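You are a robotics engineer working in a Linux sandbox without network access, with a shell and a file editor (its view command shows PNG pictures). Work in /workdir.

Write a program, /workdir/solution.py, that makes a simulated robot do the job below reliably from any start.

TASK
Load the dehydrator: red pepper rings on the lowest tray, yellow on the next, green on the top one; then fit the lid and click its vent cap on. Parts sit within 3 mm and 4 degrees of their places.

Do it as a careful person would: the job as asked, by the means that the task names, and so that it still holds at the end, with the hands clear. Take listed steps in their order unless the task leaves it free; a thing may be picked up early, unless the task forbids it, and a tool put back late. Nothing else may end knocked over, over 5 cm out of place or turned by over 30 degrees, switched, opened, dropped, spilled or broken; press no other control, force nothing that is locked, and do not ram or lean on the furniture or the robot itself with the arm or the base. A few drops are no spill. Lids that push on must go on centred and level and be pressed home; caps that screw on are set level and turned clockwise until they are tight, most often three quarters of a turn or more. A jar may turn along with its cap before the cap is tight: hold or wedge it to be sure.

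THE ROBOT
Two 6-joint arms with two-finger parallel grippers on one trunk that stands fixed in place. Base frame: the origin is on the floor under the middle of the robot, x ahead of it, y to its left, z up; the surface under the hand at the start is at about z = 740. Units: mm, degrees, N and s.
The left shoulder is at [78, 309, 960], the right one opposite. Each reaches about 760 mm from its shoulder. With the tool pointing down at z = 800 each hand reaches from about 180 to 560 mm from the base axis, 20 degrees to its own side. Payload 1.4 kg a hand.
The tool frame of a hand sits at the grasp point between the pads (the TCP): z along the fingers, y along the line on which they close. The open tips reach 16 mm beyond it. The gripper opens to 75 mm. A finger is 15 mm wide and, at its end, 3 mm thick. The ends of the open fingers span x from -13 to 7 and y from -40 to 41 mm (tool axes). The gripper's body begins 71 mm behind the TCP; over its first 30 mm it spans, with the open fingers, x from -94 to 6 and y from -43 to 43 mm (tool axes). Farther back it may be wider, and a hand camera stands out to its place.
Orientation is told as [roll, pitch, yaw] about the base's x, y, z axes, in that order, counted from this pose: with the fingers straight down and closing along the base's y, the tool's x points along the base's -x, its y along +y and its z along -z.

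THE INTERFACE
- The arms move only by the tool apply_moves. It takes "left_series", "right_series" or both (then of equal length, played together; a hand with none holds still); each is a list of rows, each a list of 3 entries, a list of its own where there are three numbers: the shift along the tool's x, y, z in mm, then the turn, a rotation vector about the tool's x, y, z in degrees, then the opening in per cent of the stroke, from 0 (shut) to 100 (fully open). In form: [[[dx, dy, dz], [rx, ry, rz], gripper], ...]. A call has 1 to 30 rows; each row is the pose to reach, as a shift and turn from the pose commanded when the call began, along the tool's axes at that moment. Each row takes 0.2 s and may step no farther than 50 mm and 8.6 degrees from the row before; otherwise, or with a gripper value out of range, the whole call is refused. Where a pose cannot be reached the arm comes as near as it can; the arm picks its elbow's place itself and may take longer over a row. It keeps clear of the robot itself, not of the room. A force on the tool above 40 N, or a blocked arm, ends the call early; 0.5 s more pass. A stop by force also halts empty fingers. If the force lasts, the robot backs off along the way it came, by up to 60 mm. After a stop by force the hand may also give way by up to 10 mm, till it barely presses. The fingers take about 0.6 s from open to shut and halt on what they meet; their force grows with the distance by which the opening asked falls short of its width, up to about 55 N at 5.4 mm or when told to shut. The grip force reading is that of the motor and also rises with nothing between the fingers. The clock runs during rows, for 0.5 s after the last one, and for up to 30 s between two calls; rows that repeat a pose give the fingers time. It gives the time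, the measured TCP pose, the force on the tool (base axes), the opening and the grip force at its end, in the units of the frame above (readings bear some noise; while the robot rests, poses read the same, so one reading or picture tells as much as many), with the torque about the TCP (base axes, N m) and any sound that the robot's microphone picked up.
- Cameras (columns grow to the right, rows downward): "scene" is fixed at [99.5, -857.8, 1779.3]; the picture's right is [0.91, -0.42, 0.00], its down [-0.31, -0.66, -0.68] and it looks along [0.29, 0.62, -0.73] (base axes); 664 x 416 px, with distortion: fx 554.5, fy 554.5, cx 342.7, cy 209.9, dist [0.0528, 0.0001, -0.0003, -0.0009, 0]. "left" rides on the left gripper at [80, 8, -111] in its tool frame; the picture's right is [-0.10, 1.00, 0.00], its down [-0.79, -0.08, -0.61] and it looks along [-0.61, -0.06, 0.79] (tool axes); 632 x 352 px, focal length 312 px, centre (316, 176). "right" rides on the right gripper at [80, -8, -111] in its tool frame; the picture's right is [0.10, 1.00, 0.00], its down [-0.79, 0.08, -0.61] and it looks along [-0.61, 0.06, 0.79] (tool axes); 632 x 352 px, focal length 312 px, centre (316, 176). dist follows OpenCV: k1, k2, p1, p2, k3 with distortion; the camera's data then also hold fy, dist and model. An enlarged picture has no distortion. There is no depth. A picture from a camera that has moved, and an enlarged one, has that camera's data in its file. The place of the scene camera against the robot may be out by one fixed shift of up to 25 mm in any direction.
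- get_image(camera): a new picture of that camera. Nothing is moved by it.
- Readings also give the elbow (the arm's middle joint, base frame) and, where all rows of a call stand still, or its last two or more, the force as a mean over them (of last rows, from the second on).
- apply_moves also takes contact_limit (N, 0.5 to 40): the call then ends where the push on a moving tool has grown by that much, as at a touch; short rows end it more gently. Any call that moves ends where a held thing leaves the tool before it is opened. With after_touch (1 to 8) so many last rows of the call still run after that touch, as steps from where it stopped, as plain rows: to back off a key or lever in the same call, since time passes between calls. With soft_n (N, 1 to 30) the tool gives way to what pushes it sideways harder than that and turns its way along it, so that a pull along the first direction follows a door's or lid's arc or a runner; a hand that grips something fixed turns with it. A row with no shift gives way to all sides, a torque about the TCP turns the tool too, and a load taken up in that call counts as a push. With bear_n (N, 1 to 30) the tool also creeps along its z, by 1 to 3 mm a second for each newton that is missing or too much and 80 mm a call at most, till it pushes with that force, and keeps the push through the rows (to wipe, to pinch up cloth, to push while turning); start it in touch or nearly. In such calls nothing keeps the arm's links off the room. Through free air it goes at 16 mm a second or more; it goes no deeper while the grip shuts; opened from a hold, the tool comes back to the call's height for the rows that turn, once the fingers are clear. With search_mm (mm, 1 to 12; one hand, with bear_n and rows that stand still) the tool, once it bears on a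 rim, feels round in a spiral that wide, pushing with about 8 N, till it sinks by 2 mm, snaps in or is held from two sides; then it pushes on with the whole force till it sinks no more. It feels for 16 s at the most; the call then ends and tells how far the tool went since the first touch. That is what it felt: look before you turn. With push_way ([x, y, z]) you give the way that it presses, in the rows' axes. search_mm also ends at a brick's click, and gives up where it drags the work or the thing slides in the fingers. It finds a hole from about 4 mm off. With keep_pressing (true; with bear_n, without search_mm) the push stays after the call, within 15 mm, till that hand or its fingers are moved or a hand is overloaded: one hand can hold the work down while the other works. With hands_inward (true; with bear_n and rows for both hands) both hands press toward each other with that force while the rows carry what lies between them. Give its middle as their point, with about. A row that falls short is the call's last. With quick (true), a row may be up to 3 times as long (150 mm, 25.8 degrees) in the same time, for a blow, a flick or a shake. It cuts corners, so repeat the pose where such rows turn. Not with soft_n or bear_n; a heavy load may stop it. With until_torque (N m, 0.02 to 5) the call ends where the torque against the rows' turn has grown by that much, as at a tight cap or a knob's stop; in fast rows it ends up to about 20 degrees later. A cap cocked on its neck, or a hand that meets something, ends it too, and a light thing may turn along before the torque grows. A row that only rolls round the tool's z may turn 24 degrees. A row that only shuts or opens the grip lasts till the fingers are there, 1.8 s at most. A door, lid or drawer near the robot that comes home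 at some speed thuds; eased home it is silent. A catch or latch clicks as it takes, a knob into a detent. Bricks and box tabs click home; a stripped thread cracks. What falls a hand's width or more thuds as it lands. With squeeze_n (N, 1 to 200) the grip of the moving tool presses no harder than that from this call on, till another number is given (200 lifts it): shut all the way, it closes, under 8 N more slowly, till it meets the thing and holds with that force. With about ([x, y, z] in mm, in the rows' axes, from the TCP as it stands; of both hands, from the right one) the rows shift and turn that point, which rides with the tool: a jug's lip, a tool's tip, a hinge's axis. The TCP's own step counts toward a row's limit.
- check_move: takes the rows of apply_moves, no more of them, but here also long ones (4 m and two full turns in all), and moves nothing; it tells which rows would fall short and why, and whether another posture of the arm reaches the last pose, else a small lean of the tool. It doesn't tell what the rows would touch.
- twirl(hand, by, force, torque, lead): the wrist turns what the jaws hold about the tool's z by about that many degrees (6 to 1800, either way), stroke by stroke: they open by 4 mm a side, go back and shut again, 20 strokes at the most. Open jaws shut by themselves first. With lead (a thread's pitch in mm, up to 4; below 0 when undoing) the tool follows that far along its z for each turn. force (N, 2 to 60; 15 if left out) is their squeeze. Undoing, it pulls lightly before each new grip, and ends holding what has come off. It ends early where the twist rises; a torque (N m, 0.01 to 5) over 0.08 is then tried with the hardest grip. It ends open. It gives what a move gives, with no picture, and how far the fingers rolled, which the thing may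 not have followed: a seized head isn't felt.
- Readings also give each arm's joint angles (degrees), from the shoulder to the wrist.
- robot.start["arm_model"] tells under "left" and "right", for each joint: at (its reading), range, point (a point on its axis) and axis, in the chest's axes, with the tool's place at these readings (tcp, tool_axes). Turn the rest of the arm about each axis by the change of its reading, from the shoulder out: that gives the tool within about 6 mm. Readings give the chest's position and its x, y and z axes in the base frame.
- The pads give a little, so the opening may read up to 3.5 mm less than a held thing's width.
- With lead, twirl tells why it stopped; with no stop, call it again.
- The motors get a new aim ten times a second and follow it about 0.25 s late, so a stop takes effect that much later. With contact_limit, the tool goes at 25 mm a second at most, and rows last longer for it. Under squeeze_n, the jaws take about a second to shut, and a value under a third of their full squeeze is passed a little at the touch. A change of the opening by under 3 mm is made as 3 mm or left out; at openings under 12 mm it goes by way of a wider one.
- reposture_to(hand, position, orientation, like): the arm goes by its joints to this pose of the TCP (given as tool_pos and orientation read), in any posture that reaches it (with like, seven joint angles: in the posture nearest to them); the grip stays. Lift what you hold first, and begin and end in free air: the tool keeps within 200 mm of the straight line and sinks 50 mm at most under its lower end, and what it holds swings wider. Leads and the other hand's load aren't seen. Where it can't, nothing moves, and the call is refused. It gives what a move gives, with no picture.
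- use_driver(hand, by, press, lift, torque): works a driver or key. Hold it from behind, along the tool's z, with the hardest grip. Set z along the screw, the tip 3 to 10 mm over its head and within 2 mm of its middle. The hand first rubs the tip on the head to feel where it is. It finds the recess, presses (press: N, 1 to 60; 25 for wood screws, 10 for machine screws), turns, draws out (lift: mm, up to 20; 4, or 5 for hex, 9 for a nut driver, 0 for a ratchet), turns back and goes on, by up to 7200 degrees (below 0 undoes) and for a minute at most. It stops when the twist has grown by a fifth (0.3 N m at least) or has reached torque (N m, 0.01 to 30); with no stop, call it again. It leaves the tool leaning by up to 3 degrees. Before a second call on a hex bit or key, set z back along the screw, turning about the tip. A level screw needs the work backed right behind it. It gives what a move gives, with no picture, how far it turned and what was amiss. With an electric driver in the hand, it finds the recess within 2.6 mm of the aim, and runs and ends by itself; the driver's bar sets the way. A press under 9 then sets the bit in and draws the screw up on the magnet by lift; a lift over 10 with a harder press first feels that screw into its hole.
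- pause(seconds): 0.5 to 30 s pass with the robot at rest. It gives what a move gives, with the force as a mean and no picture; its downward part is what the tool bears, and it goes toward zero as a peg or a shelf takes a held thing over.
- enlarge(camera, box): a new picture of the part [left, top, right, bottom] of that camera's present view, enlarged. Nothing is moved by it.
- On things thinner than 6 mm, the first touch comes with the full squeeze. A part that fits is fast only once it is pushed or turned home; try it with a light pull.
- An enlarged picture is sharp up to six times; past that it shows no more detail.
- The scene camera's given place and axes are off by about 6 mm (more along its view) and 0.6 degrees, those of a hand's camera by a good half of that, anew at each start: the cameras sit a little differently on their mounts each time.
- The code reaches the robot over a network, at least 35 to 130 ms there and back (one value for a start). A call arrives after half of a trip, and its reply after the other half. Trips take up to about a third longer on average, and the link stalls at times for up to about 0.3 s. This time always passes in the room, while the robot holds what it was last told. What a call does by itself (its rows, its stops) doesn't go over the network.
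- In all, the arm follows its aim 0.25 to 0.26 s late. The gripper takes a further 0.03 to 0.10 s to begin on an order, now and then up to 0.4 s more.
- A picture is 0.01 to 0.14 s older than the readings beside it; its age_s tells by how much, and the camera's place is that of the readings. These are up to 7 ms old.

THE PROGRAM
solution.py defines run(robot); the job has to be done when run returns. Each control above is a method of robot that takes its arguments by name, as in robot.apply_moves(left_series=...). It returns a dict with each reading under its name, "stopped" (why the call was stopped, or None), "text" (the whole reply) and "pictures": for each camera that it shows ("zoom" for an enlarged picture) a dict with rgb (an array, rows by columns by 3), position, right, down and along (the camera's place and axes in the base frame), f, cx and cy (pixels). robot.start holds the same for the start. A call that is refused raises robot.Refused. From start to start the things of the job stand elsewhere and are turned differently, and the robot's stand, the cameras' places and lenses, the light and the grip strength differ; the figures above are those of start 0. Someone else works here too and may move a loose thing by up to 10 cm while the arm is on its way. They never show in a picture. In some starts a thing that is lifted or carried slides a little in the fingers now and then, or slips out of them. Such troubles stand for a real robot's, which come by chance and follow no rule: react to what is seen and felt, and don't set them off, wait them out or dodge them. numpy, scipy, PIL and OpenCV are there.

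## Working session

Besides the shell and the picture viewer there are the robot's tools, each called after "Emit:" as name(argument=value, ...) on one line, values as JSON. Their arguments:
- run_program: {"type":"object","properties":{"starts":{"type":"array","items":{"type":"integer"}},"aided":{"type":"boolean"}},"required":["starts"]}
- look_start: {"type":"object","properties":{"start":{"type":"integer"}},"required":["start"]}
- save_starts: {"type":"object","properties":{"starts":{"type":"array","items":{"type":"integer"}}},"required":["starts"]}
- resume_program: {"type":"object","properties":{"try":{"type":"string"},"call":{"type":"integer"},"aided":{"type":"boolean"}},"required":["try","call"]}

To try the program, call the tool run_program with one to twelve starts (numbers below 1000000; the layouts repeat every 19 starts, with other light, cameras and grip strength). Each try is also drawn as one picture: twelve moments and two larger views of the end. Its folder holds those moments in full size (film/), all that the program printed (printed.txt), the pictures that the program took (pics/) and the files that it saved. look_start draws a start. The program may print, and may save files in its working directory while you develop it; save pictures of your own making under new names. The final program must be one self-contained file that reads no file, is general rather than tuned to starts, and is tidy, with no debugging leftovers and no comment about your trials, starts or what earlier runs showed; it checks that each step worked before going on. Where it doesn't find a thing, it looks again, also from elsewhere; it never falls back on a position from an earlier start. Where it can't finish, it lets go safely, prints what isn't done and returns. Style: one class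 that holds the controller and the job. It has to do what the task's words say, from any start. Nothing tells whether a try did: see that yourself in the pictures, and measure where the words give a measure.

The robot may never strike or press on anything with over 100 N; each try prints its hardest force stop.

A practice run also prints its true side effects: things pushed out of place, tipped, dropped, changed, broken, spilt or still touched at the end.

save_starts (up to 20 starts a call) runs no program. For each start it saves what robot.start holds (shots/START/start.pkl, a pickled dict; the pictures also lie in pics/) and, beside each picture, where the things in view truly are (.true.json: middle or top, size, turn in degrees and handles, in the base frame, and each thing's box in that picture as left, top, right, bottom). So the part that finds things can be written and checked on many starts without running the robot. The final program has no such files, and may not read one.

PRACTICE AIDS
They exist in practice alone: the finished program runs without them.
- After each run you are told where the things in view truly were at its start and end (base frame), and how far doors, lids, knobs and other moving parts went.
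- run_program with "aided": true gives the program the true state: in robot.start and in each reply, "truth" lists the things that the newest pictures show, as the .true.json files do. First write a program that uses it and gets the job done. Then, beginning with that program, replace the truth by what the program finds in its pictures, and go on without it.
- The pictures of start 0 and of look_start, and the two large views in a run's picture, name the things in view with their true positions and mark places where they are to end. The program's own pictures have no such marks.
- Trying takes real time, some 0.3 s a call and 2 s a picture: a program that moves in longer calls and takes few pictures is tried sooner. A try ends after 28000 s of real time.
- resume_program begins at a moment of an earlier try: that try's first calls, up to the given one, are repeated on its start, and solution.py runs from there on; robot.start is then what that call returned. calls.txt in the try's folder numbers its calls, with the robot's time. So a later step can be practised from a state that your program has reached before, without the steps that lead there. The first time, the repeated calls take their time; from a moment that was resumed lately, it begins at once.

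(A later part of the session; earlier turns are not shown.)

```bash
cd /workdir && ls && ls src dev && wc -l src/*.py && cat mk.sh && cat dev/dbg.py
```

```text
__pycache__
dev
mk.sh
pics
runs
shots
solution.py
src
start0
dev:
base.py
basefits.pkl
bf2.pkl
card.py
d_0_left.png
d_0_right.png
d_18_left.png
d_18_right.png
d_5_left.png
d_5_right.png
d_b0.png
d_b1.png
d_b2.png
d_b3.png
d_b4.png
d_b5.png
d_b6.png
d_b7.png
d_l0.png
d_l1.png
d_t0.png
d_t1.png
d_t2.png
d_t3.png
dbg.py
e1.py
e2.py
e3.py
e4.py
e5.py
e6.py
err010.pkl
k1.py
k10.py
k11.py
k2.py
k3.py
k4.py
k5.py
k6.py
k7.py
k8.py
k9.py
kin.py
lay.png
lay.py
m1.png
m2.png
mont.py
off.py
p1.py
prof.py
q1.py
q10.py
q11.py
q12.py
q13.py
q14.py
q2.py
q20.py
q21.py
q22.py
q23.py
q24.py
q25.py
q26.py
q27.py
q28.py
q29.py
q3.py
q30.py
q31.py
q32.py
q33.py
q34.py
q35.py
q36.py
q37.py
q38.py
q39.py
q4.py
q40.py
q41.py
q5.py
q6.py
q7.py
q8.py
q9.py
rep.py
sv.py
t1.py
t2.py
t3.py
t4.py
t5.py
t6.py
vis0.py
x1.py
x10.py
x2.py
x3.py
x4.py
x5.py
x6.py
x7.py
x8.py
x9.py

src:
a_head.py
b_0init.py
b_kin.py
c_see.py
c_see2.py
d_move.py
e_0plan.py
e_cal.py
e_cal2.py
f_track.py
g_grip.py
h_stack.py
i_hand.py
j_job.py
z_run.py
   99 src/a_head.py
   14 src/b_0init.py
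   70 src/b_kin.py
  254 src/c_see.py
  131 src/c_see2.py
  125 src/d_move.py
   98 src/e_0plan.py
   42 src/e_cal.py
   29 src/e_cal2.py
  101 src/f_track.py
  119 src/g_grip.py
  133 src/h_stack.py
  171 src/i_hand.py
  139 src/j_job.py
    3 src/z_run.py
 1528 total
#!/bin/bash
# usage: mk.sh [experiment [checkpoint file]]
cd /workdir; cat src/[a-y]_*.py > solution.py
if [ -n "$1" ]; then cat dev/dbg.py >> solution.py
  if [ -n "$2" ]; then python3 -c "
import sys,base64,pickle
b=open('$2','rb').read();print('import base64;STATE=base64.b64decode(%r)'%base64.b64encode(b));print('call',pickle.loads(b)['ncall'],file=sys.stderr)" >> solution.py; fi
  cat dev/$1.py >> solution.py
else cat src/z_*.py >> solution.py; fi
python3 -m py_compile solution.py && echo built


# ======== development only
import pickle, time, os
from PIL import Image
np.set_printoptions(precision=2, suppress=True, linewidth=200)
LOG = open('log.txt', 'w')
def say(*a): print(*a, file=LOG, flush=True)
def kind_of(t):
    n = t['name']; return ([k for k in COUNT if k in n.split()[-1] or (k in COLOURS and n.startswith(k))] + [''])[0]
class Spy:
    def __init__(s, r, n=0): s.r = r; s.start = r.start; s.Refused = r.Refused; s.n = n; s.pics = 0; s.last = r.start; s.truth = r.start.get('truth'); s.time = 0
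    def __getattr__(s, k):
        f = getattr(s.r, k)
        def call(**kw):
            s.n += 1; out = f(**kw); s.last = out; s.time = out.get('time_s', s.time)
            if out.get('truth'): s.truth = out['truth']
            if out.get('stopped'): say('  !! STOPPED', s.n, k, out['stopped'])
            extra = [l for l in out.get('text', '').split('\n') if l.strip() and not l.startswith(('left', 'right', 'chest', 'time'))]
            if k in ('apply_moves', 'pause') and (ALLTEXT or any(w in out.get('text', '') for w in ('as far as', 'sound', 'heard', 'click', 'thud'))): say('  !! TEXT', s.n, k, extra)
            return out
        return call
class Dbg(DehydratorJob):
    tag = ''
    def __init__(self, robot, state=None):
        if state is None: super().__init__(Spy(robot)); return
        d = pickle.loads(state); self.snapped = False; self.table = np.array([[170, -340], [860, 870.]]); vars(self).update(d); self.robot = Spy(robot, d['ncall'])
        self.outlines = {kind: self.outline(kind) for kind in COUNT}
    def checkpoint(self, name):
        keep = [a.sights for a in self.arms]
        for a in self.arms: a.sights = [0] * len(a.sights)
        pickle.dump({**{k: v for k, v in vars(self).items() if k not in ('robot', 'outlines')}, 'ncall': self.robot.n}, open('ck_%s.pkl' % name, 'wb'))
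        for a, k in zip(self.arms, keep): a.sights = k
        say('CHECKPOINT', name, 'call', self.robot.n, 'time', self.robot.time)
    def view_of(self, arm, picture):
        v = super().view_of(arm, picture); r = self.robot; r.pics += 1; v.id = r.pics
        pickle.dump(dict(pic={k: x for k, x in picture.items() if k != 'rgb'}, png=cv2.imencode('.png', picture['rgb'])[1],
                         arm=Record(**{k: x for k, x in vars(arm).items() if k not in ('sights',)}), nsights=len(arm.sights),
                         things=self.things, stack=self.stack, board=self.board,
                         truth=r.last.get('truth'), tag=self.tag, call=r.n), open('v%03d.pkl' % r.pics, 'wb'))
        return v
    def true(self, kind, near):
        c = [t for t in (self.robot.truth or []) if kind_of(t) == kind]
        if not c: return None
        t = min(c, key=lambda t: np.linalg.norm(np.array(t['centre']) + HEIGHT[kind] / 2 * UP - near))
        return Record(pos=np.array(t['centre']) + HEIGHT[kind] / 2 * UP, yaw=t['yaw'], tilt=t['tilt'])
    def show(self, t):
        return '%s %s yaw %.1f lean %.1f' % (t.kind, t.pos.round(1), self.heading(self.level(t.rot)[:, 0]) / DEG, self.lean(t.rot) / DEG)
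    def locate(self, view, thing, reach, *a, **k):
        f = super().locate(view, thing, reach, *a, **k); self.last_fit = f; return f
    def refit(self, view, thing, *a, **k):
        p0 = thing.pos; ok = super().refit(view, thing, *a, **k); f = self.last_fit; t = self.true(thing.kind, thing.pos)
        say('   refit v%d' % view.id, self.show(thing), 'd', (f.pos - p0).round(1), 'm %.2f s %.2f' % (f.match, f.shown), '' if ok else 'FAIL', t and ('| true %s %s %s' % (t.pos, t.yaw, t.tilt)) or '')
        return ok
    def settle(self, arm, pos, rot, *a, **k):
        n = self.robot.n; m = super().settle(arm, pos, rot, *a, **k)
        say('   settle', m, 'moves', (self.pose(arm)[0] - pos).round(1), (self.vector(self.pose(arm)[1] @ rot.T) / DEG).round(1)); return m
    def set_grip(self, arm, opening, **k):
        super().set_grip(arm, opening, **k); say('   grip', self.robot.n, opening, '->', arm.opening, self.robot.last.get(arm.name + '_grip_force'))
    def follow(self, arm, path, pace=1.0, **kw):
        q0 = self.angles(arm); ok = super().follow(arm, path, pace, **kw)
        prev = path[-2] if len(path) > 1 else q0
        if VERBOSE or not ok: say('    mv', self.robot.n, arm.name[0], 'dq', ((path[-1] - prev) / DEG).round(1), 'err', (self.angles(arm) - path[-1]) / DEG, 'xyz', (self.pose(arm)[0] - self.forward(arm, path[-1])[0]).round(1), '' if ok else 'FAIL')
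        return ok
def _trace(name):
    f = getattr(DehydratorJob, name)
    def g(self, *a, **k):
        say('>' + name, self.robot.n, *[self.show(x) if hasattr(x, 'kind') else getattr(x, 'name', x if isinstance(x, str) else 'cost %.1f tilt %.0f' % (x.cost, np.arccos(-x.rot[2, 2]) / DEG) if hasattr(x, 'cost') else '') for x in a])
        self.tag = name; r = f(self, *a, **k)
        if name in ('take', 'inspect', 'seat', 'guide', 'click_on', 'rehearse', 'relay', 'set_down', 'in_place') and not r: say('<' + name, 'FAILED')
        if name in ('add_part', 'add_rings', 'clear_base'): self.checkpoint('%d_%s' % (len(self.stack), name))
        if name == 'survey': self.checkpoint('survey'); say('table', self.table.ravel(), 'card', self.card_foot, 'board', self.board.round().ravel()); [say('  thing', self.show(t)) for t in self.things]
        if name == 'check_rings': say('<check_rings empty', len(r))
        return r
    setattr(Dbg, name, g)
for _n in 'in_place take inspect seat guide click_on relay drag set_down set_aside check_rings check_part rehearse survey add_part add_rings clear_base'.split(): _trace(_n)
VERBOSE = False
ALLTEXT = False
STATE = None
```

```bash
cd /workdir && cat src/a_head.py src/b_0init.py src/b_kin.py src/c_see.py
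```

```text
"""Loads a food dehydrator: three trays of pepper rings, the lid and its vent cap.

Lengths are in mm and angles in radians. A pose is a position and a rotation matrix in the robot's
base frame; the position of a thing is the middle of its top. "True" poses and joint angles are the
readings corrected by the calibration that the program makes from its own pictures.
"""
import itertools
from functools import partial
from types import SimpleNamespace as Record

import cv2
import numpy as np
from scipy.optimize import least_squares
from scipy.spatial.transform import Rotation

DEG = np.pi / 180
UP = np.array([0.0, 0.0, 1.0])
DOWN = np.diag([-1.0, 1.0, -1.0])

# The arms. Joints: turn, shoulder, elbow bend, wrist pitch, wrist side tilt, roll.
SHOULDER_OUT, SHOULDER_Z, UPPER_ARM, FOREARM, WRIST_LINK = 20.0, 960.0, 264.0, 252.24, 74.0
WRIST_TO_TCP = np.array([44.0, 0.0, 166.3])
JOINT_LOW = np.array([-140, -85, 8, -250, -85, -116]) * DEG
JOINT_HIGH = np.array([140, 115, 158, -80, 85, 116]) * DEG
LEAST_BEND = 17 * DEG
BACKLASH, CREEP = np.array([0.11, 0.04, 0.02, 0.03, 0.04, 0.1]) * DEG, 0.9 * DEG
FRICTION_BAND = np.array([[-0.4, -1.3, -1.0, -0.75, -0.65, -0.8], [0.4, 1.75, 1.1, 0.85, 0.65, 0.85]]) * DEG
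JERK = np.array([0.07, 0.15, 0.2, 0.13, 0.08, 0.09]) * DEG
PLATFORM_X, PLATFORM_Z = 166.0, 869.0
STROKE = 75.0
FINGERTIP = np.array([6.0, STROKE / 2, 16.0])
# What calibration finds: joint offsets, the camera's shift and turn and three sags.
ERROR_SPREAD = np.r_[[2.5 * DEG] * 6, [4.0] * 3, [0.35 * DEG] * 3, [0.8 * DEG] * 3]

# The things.
TABLE_Z, BOARD_Z, CARD_HALF_WIDTH = 740.0, 750.0, 225.0
COLOURS = ('red', 'yellow', 'green')
COUNT = dict(base=1, tray=3, red=4, yellow=4, green=4, lid=1, cap=1)
NAMES = dict(tray='tray', lid='lid', cap='vent cap', **{colour: colour + ' pepper ring' for colour in COLOURS})
HEIGHT = dict(base=62.0, tray=34.0, red=16.0, yellow=16.0, green=16.0, lid=38.5, cap=18.0)
RADIUS = dict(base=106.0, tray=100.0, red=28.0, yellow=28.0, green=28.0, lid=100.0, cap=22.0)
SYMMETRY = dict(base=90 * DEG, tray=10 * DEG, red=90 * DEG, yellow=90 * DEG, green=90 * DEG, lid=10 * DEG, cap=45 * DEG)
LOOSE = ('tray', *COLOURS, 'lid', 'cap')
# How each kind is held: the opening to take it with, how deep the fingertips reach below its top,
# the squeeze in N and the most that the fingers may lean when it is put in its place.
RING_GRIP = Record(opening=72.0, depth=12.5, squeeze=6, most_tilt=35 * DEG, step=15 * DEG)
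GRIPS = dict(red=RING_GRIP, yellow=RING_GRIP, green=RING_GRIP,
             tray=Record(opening=56.0, depth=26.0, squeeze=30, most_tilt=30 * DEG, step=10 * DEG),
             lid=Record(opening=56.0, depth=16.0, squeeze=30, most_tilt=25 * DEG, step=10 * DEG),
             cap=Record(opening=62.0, depth=14.0, squeeze=25, most_tilt=15 * DEG, step=15 * DEG))
WIDTH = dict(tray=34.0, red=53.0, yellow=53.0, green=53.0, lid=34.0, cap=43.0)
TILTS = np.arange(-30, 56, 5) * DEG
HOVER = 40.0
LEAST_VOTES = dict(tray=0.3, lid=0.18)
LEAST_MATCH = dict(base=0.6, tray=0.6, red=0.45, yellow=0.45, green=0.45, lid=0.55, cap=0.6)
GRID_DEPTH, HUB_DEPTH, PLATE_DEPTH, RING_PLACE = 30.1, 7.7, 27.6, 55.0
# How high the top of a part stands over the top of the one that it is fitted to, and how deep it goes in.
RISE, ENGAGE = dict(tray=27.0, lid=31.0, cap=6.0), dict(tray=7.5, lid=8.0, cap=12.0)
# Where a fingertip stands to drag a thing: so far from its middle, so deep under its top.
DRAGS = dict(red=(0, 9), yellow=(0, 9), green=(0, 9), tray=(68, 14), lid=(70, PLATE_DEPTH))
HANDY = 11.0
PRESS_FORCES = (16, 22, 28)
MOST_SHIFT, MOST_TURN = 3.0, 4 * DEG
# The label on the base's front: depths under the rim on it and on the wall beside it, and half its width.
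LABEL_DEPTHS, LABEL_HALF_ANGLE = ((-22, -32, -42), (-13, -52)), 30 * DEG

# A pepper ring's outer and inner edge as (radius at the four notches, bulge of the lobes).
RING_EDGES = ((24.3, 3.3), (19.55, 2.9))

# Circular edges as (radius, height, brighter side, bluer side), where +1 is the outer side and 0 either.
RIM = [(100.1, 0, -1, 0), (96.85, 0, 1, 0)]
CIRCLES = dict(
    base=RIM + [(12 + 9 * k + 4 * j, -8.8, 2 * j - 1, 0) for k in range(9) for j in (0, 1)],
    tray=RIM + [(17.1, -HUB_DEPTH, -1, 0), (12.85, -HUB_DEPTH, 1, 0)]
    + [(27 + 10.5 * k + 1.13 * j, -GRID_DEPTH, -j, 0) for k in range(6) for j in (-1, 1)],
    lid=[(17.8, 0, 0, 0), (12.85, 0, 0, 0), (16.9, -24.7, 0, 0), (100.2, -PLATE_DEPTH, 0, -1), (100.2, -32.5, 0, -1)],
    cap=[(21.5, -2.3, 0, 0), (21.4, -18.1, 0, 0)])
# The edges of one of the eight dark slots on the cap, as points and normals in plan view.
SLOT = [(x, 1.07 * y, 0, y) for x in (7.5, 10, 12.5, 14.5) for y in (-1, 1)] + [(6, 0, -1, 0), (16.1, 0, 1, 0)]

# The room that things take, as hollow cylinders (inner radius, outer radius, top).
SOLIDS = dict(tray=[(92, 100, 0), (0, 17.2, -HUB_DEPTH), (0, 100, -GRID_DEPTH)], lid=[(0, 17.8, 0), (0, 100, -PLATE_DEPTH)])

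# Views for calibration as (distance, turn, tilt, side tilt), and patches of the table to search.
CALIBRATION_VIEWS = dict(
    left=[(350, 0, 0, 0), (330, 50, 10, 0), (340, 25, 25, 0), (260, 0, -10, 0), (340, -25, 25, 0), (330, -50, 10, 0),
          (260, 0, 5, 20), (260, 0, 5, -20), (300, 0, 30, 0)],
    right=[(400, 0, 10, 0), (420, 25, 15, 0), (480, 0, 30, 0), (420, -25, 15, 0), (350, 0, 20, 0), (450, 0, 20, 15),
           (450, 0, 20, -15), (400, 0, 40, 0)])
PATCHES = np.array([(x, y, BOARD_Z) for y in (620, 300, 0, -280) for x in (300, 480, 660)])


class Trouble(Exception):
    """A step that cannot be done."""


class DehydratorJob:
    """The controller of both arms, and the job."""

    def __init__(self, robot):
        self.robot = robot
        self.left, self.right = self.arms = [
            Record(name=name, axis=np.array([60.0, y, 0.0]), q=None, command=None, grip=STROKE, held=None, sights=[],
                   slack=np.zeros(6), band=FRICTION_BAND.copy(), errors=0 * ERROR_SPREAD, tips=None, shift=np.zeros(3), white=np.ones(3, 'f4'))
            for name, y in (('left', 300.0), ('right', -300.0))]
        self.snapped = False
        self.read(robot.start)
        for arm in self.arms:
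            arm.camera = self.camera_of(arm, robot.start['pictures'][arm.name])
        self.outlines = {kind: self.outline(kind) for kind in COUNT}
        self.things, self.stack = [], []
        self.base = self.board = self.table = self.card_foot = None

    # ---------------------------------------------------------------- geometry

    @staticmethod
    def turn(axis, angle):
        """Rotation matrices about a coordinate axis (0, 1 or 2), for any array of angles."""
        angle = np.asarray(angle, float)
        i, j = (axis + 1) % 3, (axis + 2) % 3
        rot = np.zeros(angle.shape + (3, 3))
        rot[..., axis, axis] = 1
        rot[..., i, i] = rot[..., j, j] = np.cos(angle)
        rot[..., j, i] = np.sin(angle)
        rot[..., i, j] = -np.sin(angle)
        return rot

    @staticmethod
    def matrix(vector):
        return Rotation.from_rotvec(vector).as_matrix()

    @staticmethod
    def vector(rot):
        return Rotation.from_matrix(rot).as_rotvec()

    @staticmethod
    def wrap(angle, period=2 * np.pi):
        return (angle + period / 2) % period - period / 2

    @staticmethod
    def gap(a, b):
        """Distance in plan view."""
        return np.linalg.norm(np.asarray(a)[..., :2] - np.asarray(b)[..., :2], axis=-1)

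    @staticmethod
    def heading(vector):
        return np.arctan2(vector[..., 1], vector[..., 0])

    @staticmethod
    def lean(rot):
        return np.arccos(np.clip(rot[2, 2], -1, 1))

    def level(self, rot):
        """The rotation that is left when the lean is taken out."""
        return self.turn(2, np.arctan2(rot[1, 0] - rot[0, 1], rot[0, 0] + rot[1, 1]))

    def tool_axes(self, heading, tilt):
        """The fingers point down, leaning by tilt toward heading, and close across it."""
        return self.turn(2, heading) @ self.turn(1, -np.asarray(tilt)) @ DOWN

    def forward(self, arm, q):
        """Tool poses for joint angles."""
        fore, pitch = q[..., 1] + q[..., 2], q[..., 1:4].sum(-1)
        out = SHOULDER_OUT + UPPER_ARM * np.sin(q[..., 1]) + FOREARM * np.sin(fore) - WRIST_LINK * np.sin(pitch)
        z = SHOULDER_Z + UPPER_ARM * np.cos(q[..., 1]) + FOREARM * np.cos(fore) - WRIST_LINK * np.cos(pitch)
        wrist = arm.axis + np.stack([out * np.cos(q[..., 0]), out * np.sin(q[..., 0]), z], -1)
        rot = self.turn(2, q[..., 0]) @ self.turn(1, pitch) @ self.turn(0, q[..., 4]) @ self.turn(2, q[..., 5]) @ DOWN
        return wrist + rot @ WRIST_TO_TCP, rot

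    def inverse(self, arm, pos, rot, least_bend=0.0):
        """Joint angles for tool poses; a pose out of reach gets the least bend of the elbow."""
        wrist = pos - rot @ WRIST_TO_TCP - arm.axis
        turn = self.heading(wrist)
        m = self.turn(2, -turn) @ rot @ DOWN
        pitch = np.arctan2(m[..., 0, 2], m[..., 2, 2])
        out = np.hypot(wrist[..., 0], wrist[..., 1]) + WRIST_LINK * np.sin(pitch) - SHOULDER_OUT
        up = wrist[..., 2] + WRIST_LINK * np.cos(pitch) - SHOULDER_Z
        bend = np.arccos(np.clip((out ** 2 + up ** 2 - UPPER_ARM ** 2 - FOREARM ** 2) / (2 * UPPER_ARM * FOREARM),
                                 -1, np.cos(least_bend)))
        shoulder = np.arctan2(out, up) - np.arctan2(FOREARM * np.sin(bend), UPPER_ARM + FOREARM * np.cos(bend))
        side, roll = -np.arcsin(np.clip(m[..., 1, 2], -1, 1)), np.arctan2(m[..., 1, 0], m[..., 1, 1])
        return np.stack([turn, shoulder, bend, pitch - shoulder - bend, side, roll], -1)

    # ---------------------------------------------------------------- pictures

    def look(self, arm, at=None, radius=0.0):
        """A picture of the hand's camera, enlarged about a point if one is given."""
        box = None if at is None else self.zoom_box(arm, at, radius)
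        reply = self.robot.enlarge(camera=arm.name, box=box) if box else self.robot.get_image(camera=arm.name)
        self.read(reply)
        return self.view_of(arm, reply['pictures']['zoom' if box else arm.name])

    def zoom_box(self, arm, at, radius):
        view = self.place_camera(Record(arm=arm, q=arm.q, slack=arm.slack, f=arm.camera.f, centre=arm.camera.centre))
        height, width = arm.camera.shape
        around = np.linspace(0, 2 * np.pi, 16)
        pixels = self.project(view, at + radius * np.c_[np.cos(around), np.sin(around), 0 * around])
        size = np.array([width, height]) * max(1 / 6, (np.ptp(pixels, axis=0) / (width, height)).max())
        if size[0] > 0.85 * width:
            return None
        corner = np.clip((pixels.min(0) + pixels.max(0) - size) / 2, 0, (width, height) - size)
        return [int(v) for v in (*corner, *(corner + size))]

    def camera_of(self, arm, picture):
        """A camera's data, with its place told in the tool's frame."""
        pos, rot = self.forward(arm, arm.q)
        left, _, right = np.linalg.svd(np.array([picture['right'], picture['down'], picture['along']]).T)
        return Record(mount=rot.T @ (picture['position'] - pos), axes=rot.T @ left @ right, **self.lens(picture))

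    @staticmethod
    def lens(picture):
        return dict(f=picture['f'], centre=np.array([picture['cx'], picture['cy']]) - 0.5, shape=picture['rgb'].shape[:2])

    def view_of(self, arm, picture):
        view = Record(arm=arm, q=arm.q, slack=arm.slack, opening=arm.opening, **self.lens(picture))
        view.rgb = cv2.GaussianBlur(picture['rgb'].astype('f4'), (0, 0), 0.7) * arm.white
        view.grey = view.rgb.mean(2)
        view.tones = np.dstack([view.grey, 100 * np.log((view.rgb[..., 2] + 6) / (view.rgb[..., 0] + 6))])
        self.place_camera(view)
        rays = (np.dstack([*np.meshgrid(*map(np.arange, view.shape[::-1])), np.full(view.shape, view.f)]) - (*view.centre, 0)) @ view.rot.T
        view.free = np.float32(view.pos[0] + rays[..., 0] * (PLATFORM_Z - view.pos[2]) / np.minimum(rays[..., 2], -1) > PLATFORM_X)
        for part in self.gripper_parts(view.opening, 2.0 if arm.sights else 6.0):
            cv2.fillConvexPoly(view.free, cv2.convexHull(self.project(view, view.tcp + part @ view.tool.T).astype('i4')), 0)
        return view

    def place_camera(self, view, errors=None):
        """Gives the view the true poses of its tool and camera."""
        errors = view.arm.errors if errors is None else errors
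        view.tcp, view.tool = self.forward(view.arm, view.q + self.bias(errors, view.q) - BACKLASH * view.slack)
        view.pos = view.tcp + view.tool @ (view.arm.camera.mount + errors[6:9])
        view.rot = view.tool @ self.matrix(errors[9:12]) @ view.arm.camera.axes
        return view

    @staticmethod
    def gripper_parts(opening, margin):
        """Corner points, in the tool's frame, of convex pieces that cover the gripper."""
        half = opening / 2
        parts = [[(x, y, z) for x in (-94, 6 + margin) for y in (-half - 30, half + 30) for z in (margin - 71, -100)]]
        cuts = [(16 + margin, -6, 3), (-10, -22, 6), (-35, -48, 17), (-68, -94, 35)]
        for side, upper in itertools.product((-1, 1), range(3)):
            parts.append([(x, side * y, z) for z, back, thick in cuts[upper:upper + 2]
                          for x in (back - margin, 6 + margin) for y in (half - margin, half + thick + margin)])
        return [np.array(part, float) for part in parts]

    @staticmethod
    def project(view, points):
        local = (points - view.pos) @ view.rot
        return local[..., :2] / np.maximum(local[..., 2:], 5) * view.f + view.centre

    @staticmethod
    def sample(image, pixels):
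        grid = pixels.reshape(-1, pixels.shape[-2], 2).astype('f4')
        return cv2.remap(image, grid, None, cv2.INTER_LINEAR).reshape(pixels.shape[:-1] + image.shape[2:])

    def plan_view(self, view, image, centre, half, step):
        """The picture as seen from above at the height of centre, and which of its cells are in sight."""
        line = np.arange(-half, half + step / 2, step)
        cells = centre + np.stack([*np.meshgrid(line, line), np.zeros((len(line),) * 2)], -1)
        pixels = np.clip(self.project(view, cells), -99, 9999)
        return self.sample(image, pixels), self.sample(view.free, pixels) > 0.99, cells

    # ---------------------------------------------------------------- fitting outlines to pictures

    def outline(self, kind):
        """Edge points of a thing as rows of position, outward normal, brighter side and bluer side."""
        rows = []
        if kind in COLOURS:
            angle = np.arange(2.5, 360, 5) * DEG
            for notch, bulge in RING_EDGES:
                radius, rise = notch + bulge * abs(np.sin(2 * angle)), 2 * bulge * np.cos(2 * angle) * np.sign(np.sin(2 * angle))
                facing = angle - np.arctan2(rise, radius)
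                rows.append(np.c_[radius * np.cos(angle), radius * np.sin(angle), 0 * angle,
                                  np.cos(facing), np.sin(facing), np.zeros((len(angle), 3))])
        for radius, z, *sides in CIRCLES.get(kind, ()):
            angle = np.linspace(0, 2 * np.pi, int(np.clip(1.5 * radius, 40, 120)), endpoint=False)
            normal = np.c_[np.cos(angle), np.sin(angle), 0 * angle]
            rows.append(np.c_[radius * normal + z * UP, normal, np.tile(sides, (len(angle), 1))])
        if kind == 'cap':
            slot = np.array([(x, y, 0, *normal, 0, 1, 0) for x, y, *normal in SLOT], float)
            rows += [np.c_[slot[:, :3] @ rot, slot[:, 3:6] @ rot, slot[:, 6:]] for rot in self.turn(2, np.arange(8) * 45 * DEG)]
        return np.vstack(rows)

    def in_sight(self, view, thing, points):
        """Which edge points are not behind the thing's own wall or hub."""
        eye = (view.pos - thing.pos) @ thing.rot
        seen = np.ones(len(points), bool)
        if thing.kind in ('base', 'tray'):
            at_rim = points[:, :2] - points[:, 2:3] / (eye[2] - points[:, 2:3]) * (eye[:2] - points[:, :2])
            seen &= (np.hypot(*at_rim.T) < 95) | (points[:, 2] > -1)
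        if thing.kind == 'tray':
            for z in (-8, -16, -24):
                at_hub = points[:, :2] + (z - points[:, 2:3]) / (eye[2] - points[:, 2:3]) * (eye[:2] - points[:, :2])
                seen &= (np.hypot(*at_hub.T) > 19) | (points[:, 2] > -9)
        if thing.kind in ('lid', 'cap'):
            facing = ((eye - points[:, :3]) * points[:, 3:6]).sum(1) > 8
            seen &= (points[:, 2] > -9) | (facing != (points[:, 2] == -PLATE_DEPTH))
        return points[seen]

    def slope(self, view, pixels, across, sides):
        """How strongly the picture changes across an edge, in the sense that the edge should have."""
        signed, slope = sides.any(-1), 0
        if signed.any():
            slope = ((self.sample(view.tones, pixels + 0.6 * across) - self.sample(view.tones, pixels - 0.6 * across)) * sides).sum(-1)
        if signed.all():
            return slope
        ahead, behind = self.sample(view.rgb, pixels + 0.6 * across), self.sample(view.rgb, pixels - 0.6 * across)
        change = ahead - behind
        either = 180 * np.linalg.norm(change - 0.65 * change.mean(-1, keepdims=True), axis=-1) / ((ahead + behind).mean(-1) + 50)
        return np.where(signed, slope, either)

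    def edge_frame(self, view, pos, rot, points):
        """Pixels of edge points, unit vectors across the edges, and pixels per mm along these."""
        place = pos[..., None, :] + points[:, :3] @ np.swapaxes(rot, -1, -2)
        normal = points[:, 3:6] @ np.swapaxes(rot, -1, -2)
        pixels = self.project(view, place)
        across = (self.project(view, place + np.cross(normal, rot[..., None, :, 2])) - pixels)[..., ::-1] * (1, -1)
        across /= np.linalg.norm(across, axis=-1, keepdims=True) + 1e-9
        scale = ((self.project(view, place + normal) - pixels) * across).sum(-1)
        return pixels, across * np.sign(scale)[..., None], abs(scale)

    def find_edges(self, view, thing, points, reach):
        """The best edge within reach (mm) of each point; tells which were in view and which were found."""
        pixels, across, scale = self.edge_frame(view, thing.pos, thing.rot, points)
        window = np.maximum(reach * scale, 1.5)[:, None]
        steps = np.linspace(-1, 1, 2 * int(np.clip(2 * window.max(), 4, 30)) + 1) * (window + 0.5)
        line = np.clip(pixels[:, None] + steps[..., None] * across[:, None], -99, 9999)
        slope = self.slope(view, line, across[:, None], points[:, None, 6:])
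        seen = self.sample(view.free, line).min(1) > 0.99
        best = np.clip((slope * np.exp(-0.5 * (steps / window) ** 2)).argmax(1), 1, steps.shape[1] - 2)
        row = np.arange(len(points))
        before, peak, after = (slope[row, best + k] for k in (-1, 0, 1))
        curve = np.minimum(before - 2 * peak + after, -1e-6)
        shift = steps[row, best] + np.clip(0.5 * (before - after) / curve, -1, 1) * (steps[:, 1] - steps[:, 0])
        return pixels + shift[:, None] * across, across, seen, seen & (peak > 1.5) & (curve < -1e-5)

    def best_pose(self, view, thing, shifts, turns, within=np.inf):
        """The thing moved by that shift and turn (of two equally long lists) which meets the most edges."""
        points = self.in_sight(view, thing, self.outlines[thing.kind])
        points = points[np.hypot(points[:, 0], points[:, 1]) < within]
        points = points[::1 + len(points) // 250]
        pos, rot = thing.pos + shifts, self.matrix(turns) @ thing.rot
        pixels, across, _ = self.edge_frame(view, pos, rot, points)
        pixels = np.clip(pixels, -99, 9999)
        best = (np.tanh(self.slope(view, pixels, across, points[:, 6:]) / 20) * self.sample(view.free, pixels)).sum(1).argmax()
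        return Record(kind=thing.kind, pos=pos[best], rot=rot[best])

    def fit(self, view, start, reaches, prior=None, spread=(30, 10 * DEG)):
        """Fits a thing's outline to the picture, keeping its height and lean near the prior's by spread.

        The result tells the share of the edge points in view that fit, and the share in view."""
        prior = prior or start
        thing = Record(kind=start.kind, pos=start.pos, rot=start.rot, match=0.0, shown=0.0)
        stiffness = np.diag(1 / np.array([50, 50, spread[0], spread[1], spread[1], 1 if start.kind in COLOURS + ('cap',) else 1e-3]) ** 2)
        for reach in reaches:
            points = self.in_sight(view, thing, self.outlines[thing.kind])
            found, across, seen, good = self.find_edges(view, thing, points, reach)
            if good.sum() < 15:
                thing.match = 0.0
                return thing
            found, across, local = found[good], across[good], points[good, :3]
            pixel = max(1.0, view.f / view.arm.camera.f) ** 0.5
            for _ in range(4):
                lever = local @ thing.rot.T
                pixels = self.project(view, thing.pos + lever)
                miss = ((pixels - found) * across).sum(1)
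                moves = np.stack([((self.project(view, thing.pos + lever + 0.1 * axis) - pixels) * across).sum(1) * 10
                                  for axis in np.eye(3)], 1)
                moves = np.c_[moves, np.cross(lever, moves)]
                noise = max(1.5 * np.median(abs(miss)), 0.3 * pixel)
                weight = min(1.0, 30 / len(miss)) / (noise ** 2 + miss ** 2)
                offset = np.r_[thing.pos - prior.pos, self.vector(thing.rot @ prior.rot.T)]
                step = -np.linalg.solve(moves.T @ (moves * weight[:, None]) + stiffness,
                                        moves.T @ (weight * miss) + stiffness @ offset)
                thing.pos, thing.rot = thing.pos + step[:3], self.matrix(step[3:]) @ thing.rot
            thing.match, thing.shown = (abs(miss) < 0.7 * pixel).sum() / seen.sum(), seen.mean()
        return thing

    @staticmethod
    def peaks(score, count, apart):
        score = score.copy()
        for _ in range(count):
            row, column = np.unravel_index(score.argmax(), score.shape)
            yield row, column, score[row, column]
            cv2.circle(score, (int(column), int(row)), int(apart), -1e9, -1)

    def round_centres(self, view, centre, half, inner, outer, count):
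        """Places about which the edges between two radii run in circles."""
        step = 1.0 if outer < 30 else 1.5
        plan, seen, cells = self.plan_view(view, view.grey, centre, half + outer, step)
        plan = np.log(cv2.GaussianBlur(plan, (0, 0), 0.7) + 25)
        edge = cv2.Sobel(plan, -1, 1, 0) + 1j * cv2.Sobel(plan, -1, 0, 1)
        edge = edge ** 2 / (abs(edge) ** 2 + 0.04) * cv2.erode(seen.astype('u1'), np.ones((5, 5)))
        line = np.arange(-int(outer / step), int(outer / step) + 1) * step
        ray = line[None] + 1j * line[:, None]
        kernel = ray ** 2 / (abs(ray) + 0.1) ** 3 * (abs(ray) >= inner) * (abs(ray) <= outer)
        score = cv2.filter2D(edge.real, -1, kernel.real) + cv2.filter2D(edge.imag, -1, kernel.imag)
        score[self.gap(cells, centre) > half] = -1e9
        return [cells[row, column] for row, column, _ in self.peaks(score, count, 2 * outer / 3 / step)]

    def follow_circles(self, view, middle):
        """Refines the middle and lean of the base's deck so that the edges on it run in circles."""
        rows, columns = np.nonzero(cv2.erode(view.free, np.ones((5, 5))))
        slope = np.stack([cv2.Scharr(view.grey, -1, *order)[rows, columns] for order in ((1, 0), (0, 1))], 1)
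        pixels, strength = np.c_[columns, rows] - view.centre, np.linalg.norm(slope, axis=1) + 1e-6
        rays = np.c_[pixels, np.full(len(rows), view.f)] @ view.rot.T
        planes = np.c_[slope, -(slope * pixels).sum(1) / view.f] @ view.rot.T

        def spokes(x, chosen):
            centre, normal = middle + (x[0], x[1], 0), self.matrix([x[2], x[3], 0])[:, 2]
            depth = (centre - view.pos) @ normal / np.minimum(rays[chosen] @ normal, -1e-3)
            return view.pos + rays[chosen] * depth[:, None] - centre, np.cross(planes[chosen], normal)

        def misses(x, chosen):
            spoke, tangent = spokes(x, chosen)
            return (spoke * tangent).sum(1) / np.linalg.norm(spoke, axis=1) / np.linalg.norm(tangent, axis=1)

        x, strong = np.zeros(4), np.flatnonzero(strength > 100)
        for tolerance in (0.3, 0.1, 0.04):
            near = strong[abs(np.linalg.norm(spokes(x, strong)[0], axis=1) - 48) < 36]
            if len(near) < 200:
                break
            near = near[strength[near] > np.median(strength[near])]
            x = least_squares(misses, x, args=(near[::1 + len(near) // 800],), loss='cauchy', f_scale=tolerance,
                              bounds=([-60, -60, -0.25, -0.25], [60, 60, 0.25, 0.25]), x_scale=[1, 1, 0.01, 0.01], max_nfev=15).x
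        return middle + (x[0], x[1], 0), self.matrix([x[2], x[3], 0])

    def find_base(self, view, centre, half):
        """The base by the rings on its deck; works with a camera that is not yet calibrated."""
        for middle in self.round_centres(view, centre - 8.8 * UP, half, 24, 84, 3):
            middle, rot = self.follow_circles(view, middle)
            shifts = (middle - view.pos) * np.linspace(-0.2, 0.2, 61)[:, None]
            guess = self.best_pose(view, Record(kind='base', pos=middle + 8.8 * rot[:, 2], rot=rot), shifts, 0 * shifts)
            base = self.fit(view, guess, (3, 3, 2, 1.5))
            if base.match > 0.75 and base.shown > 0.4:
                return base
        return None
```

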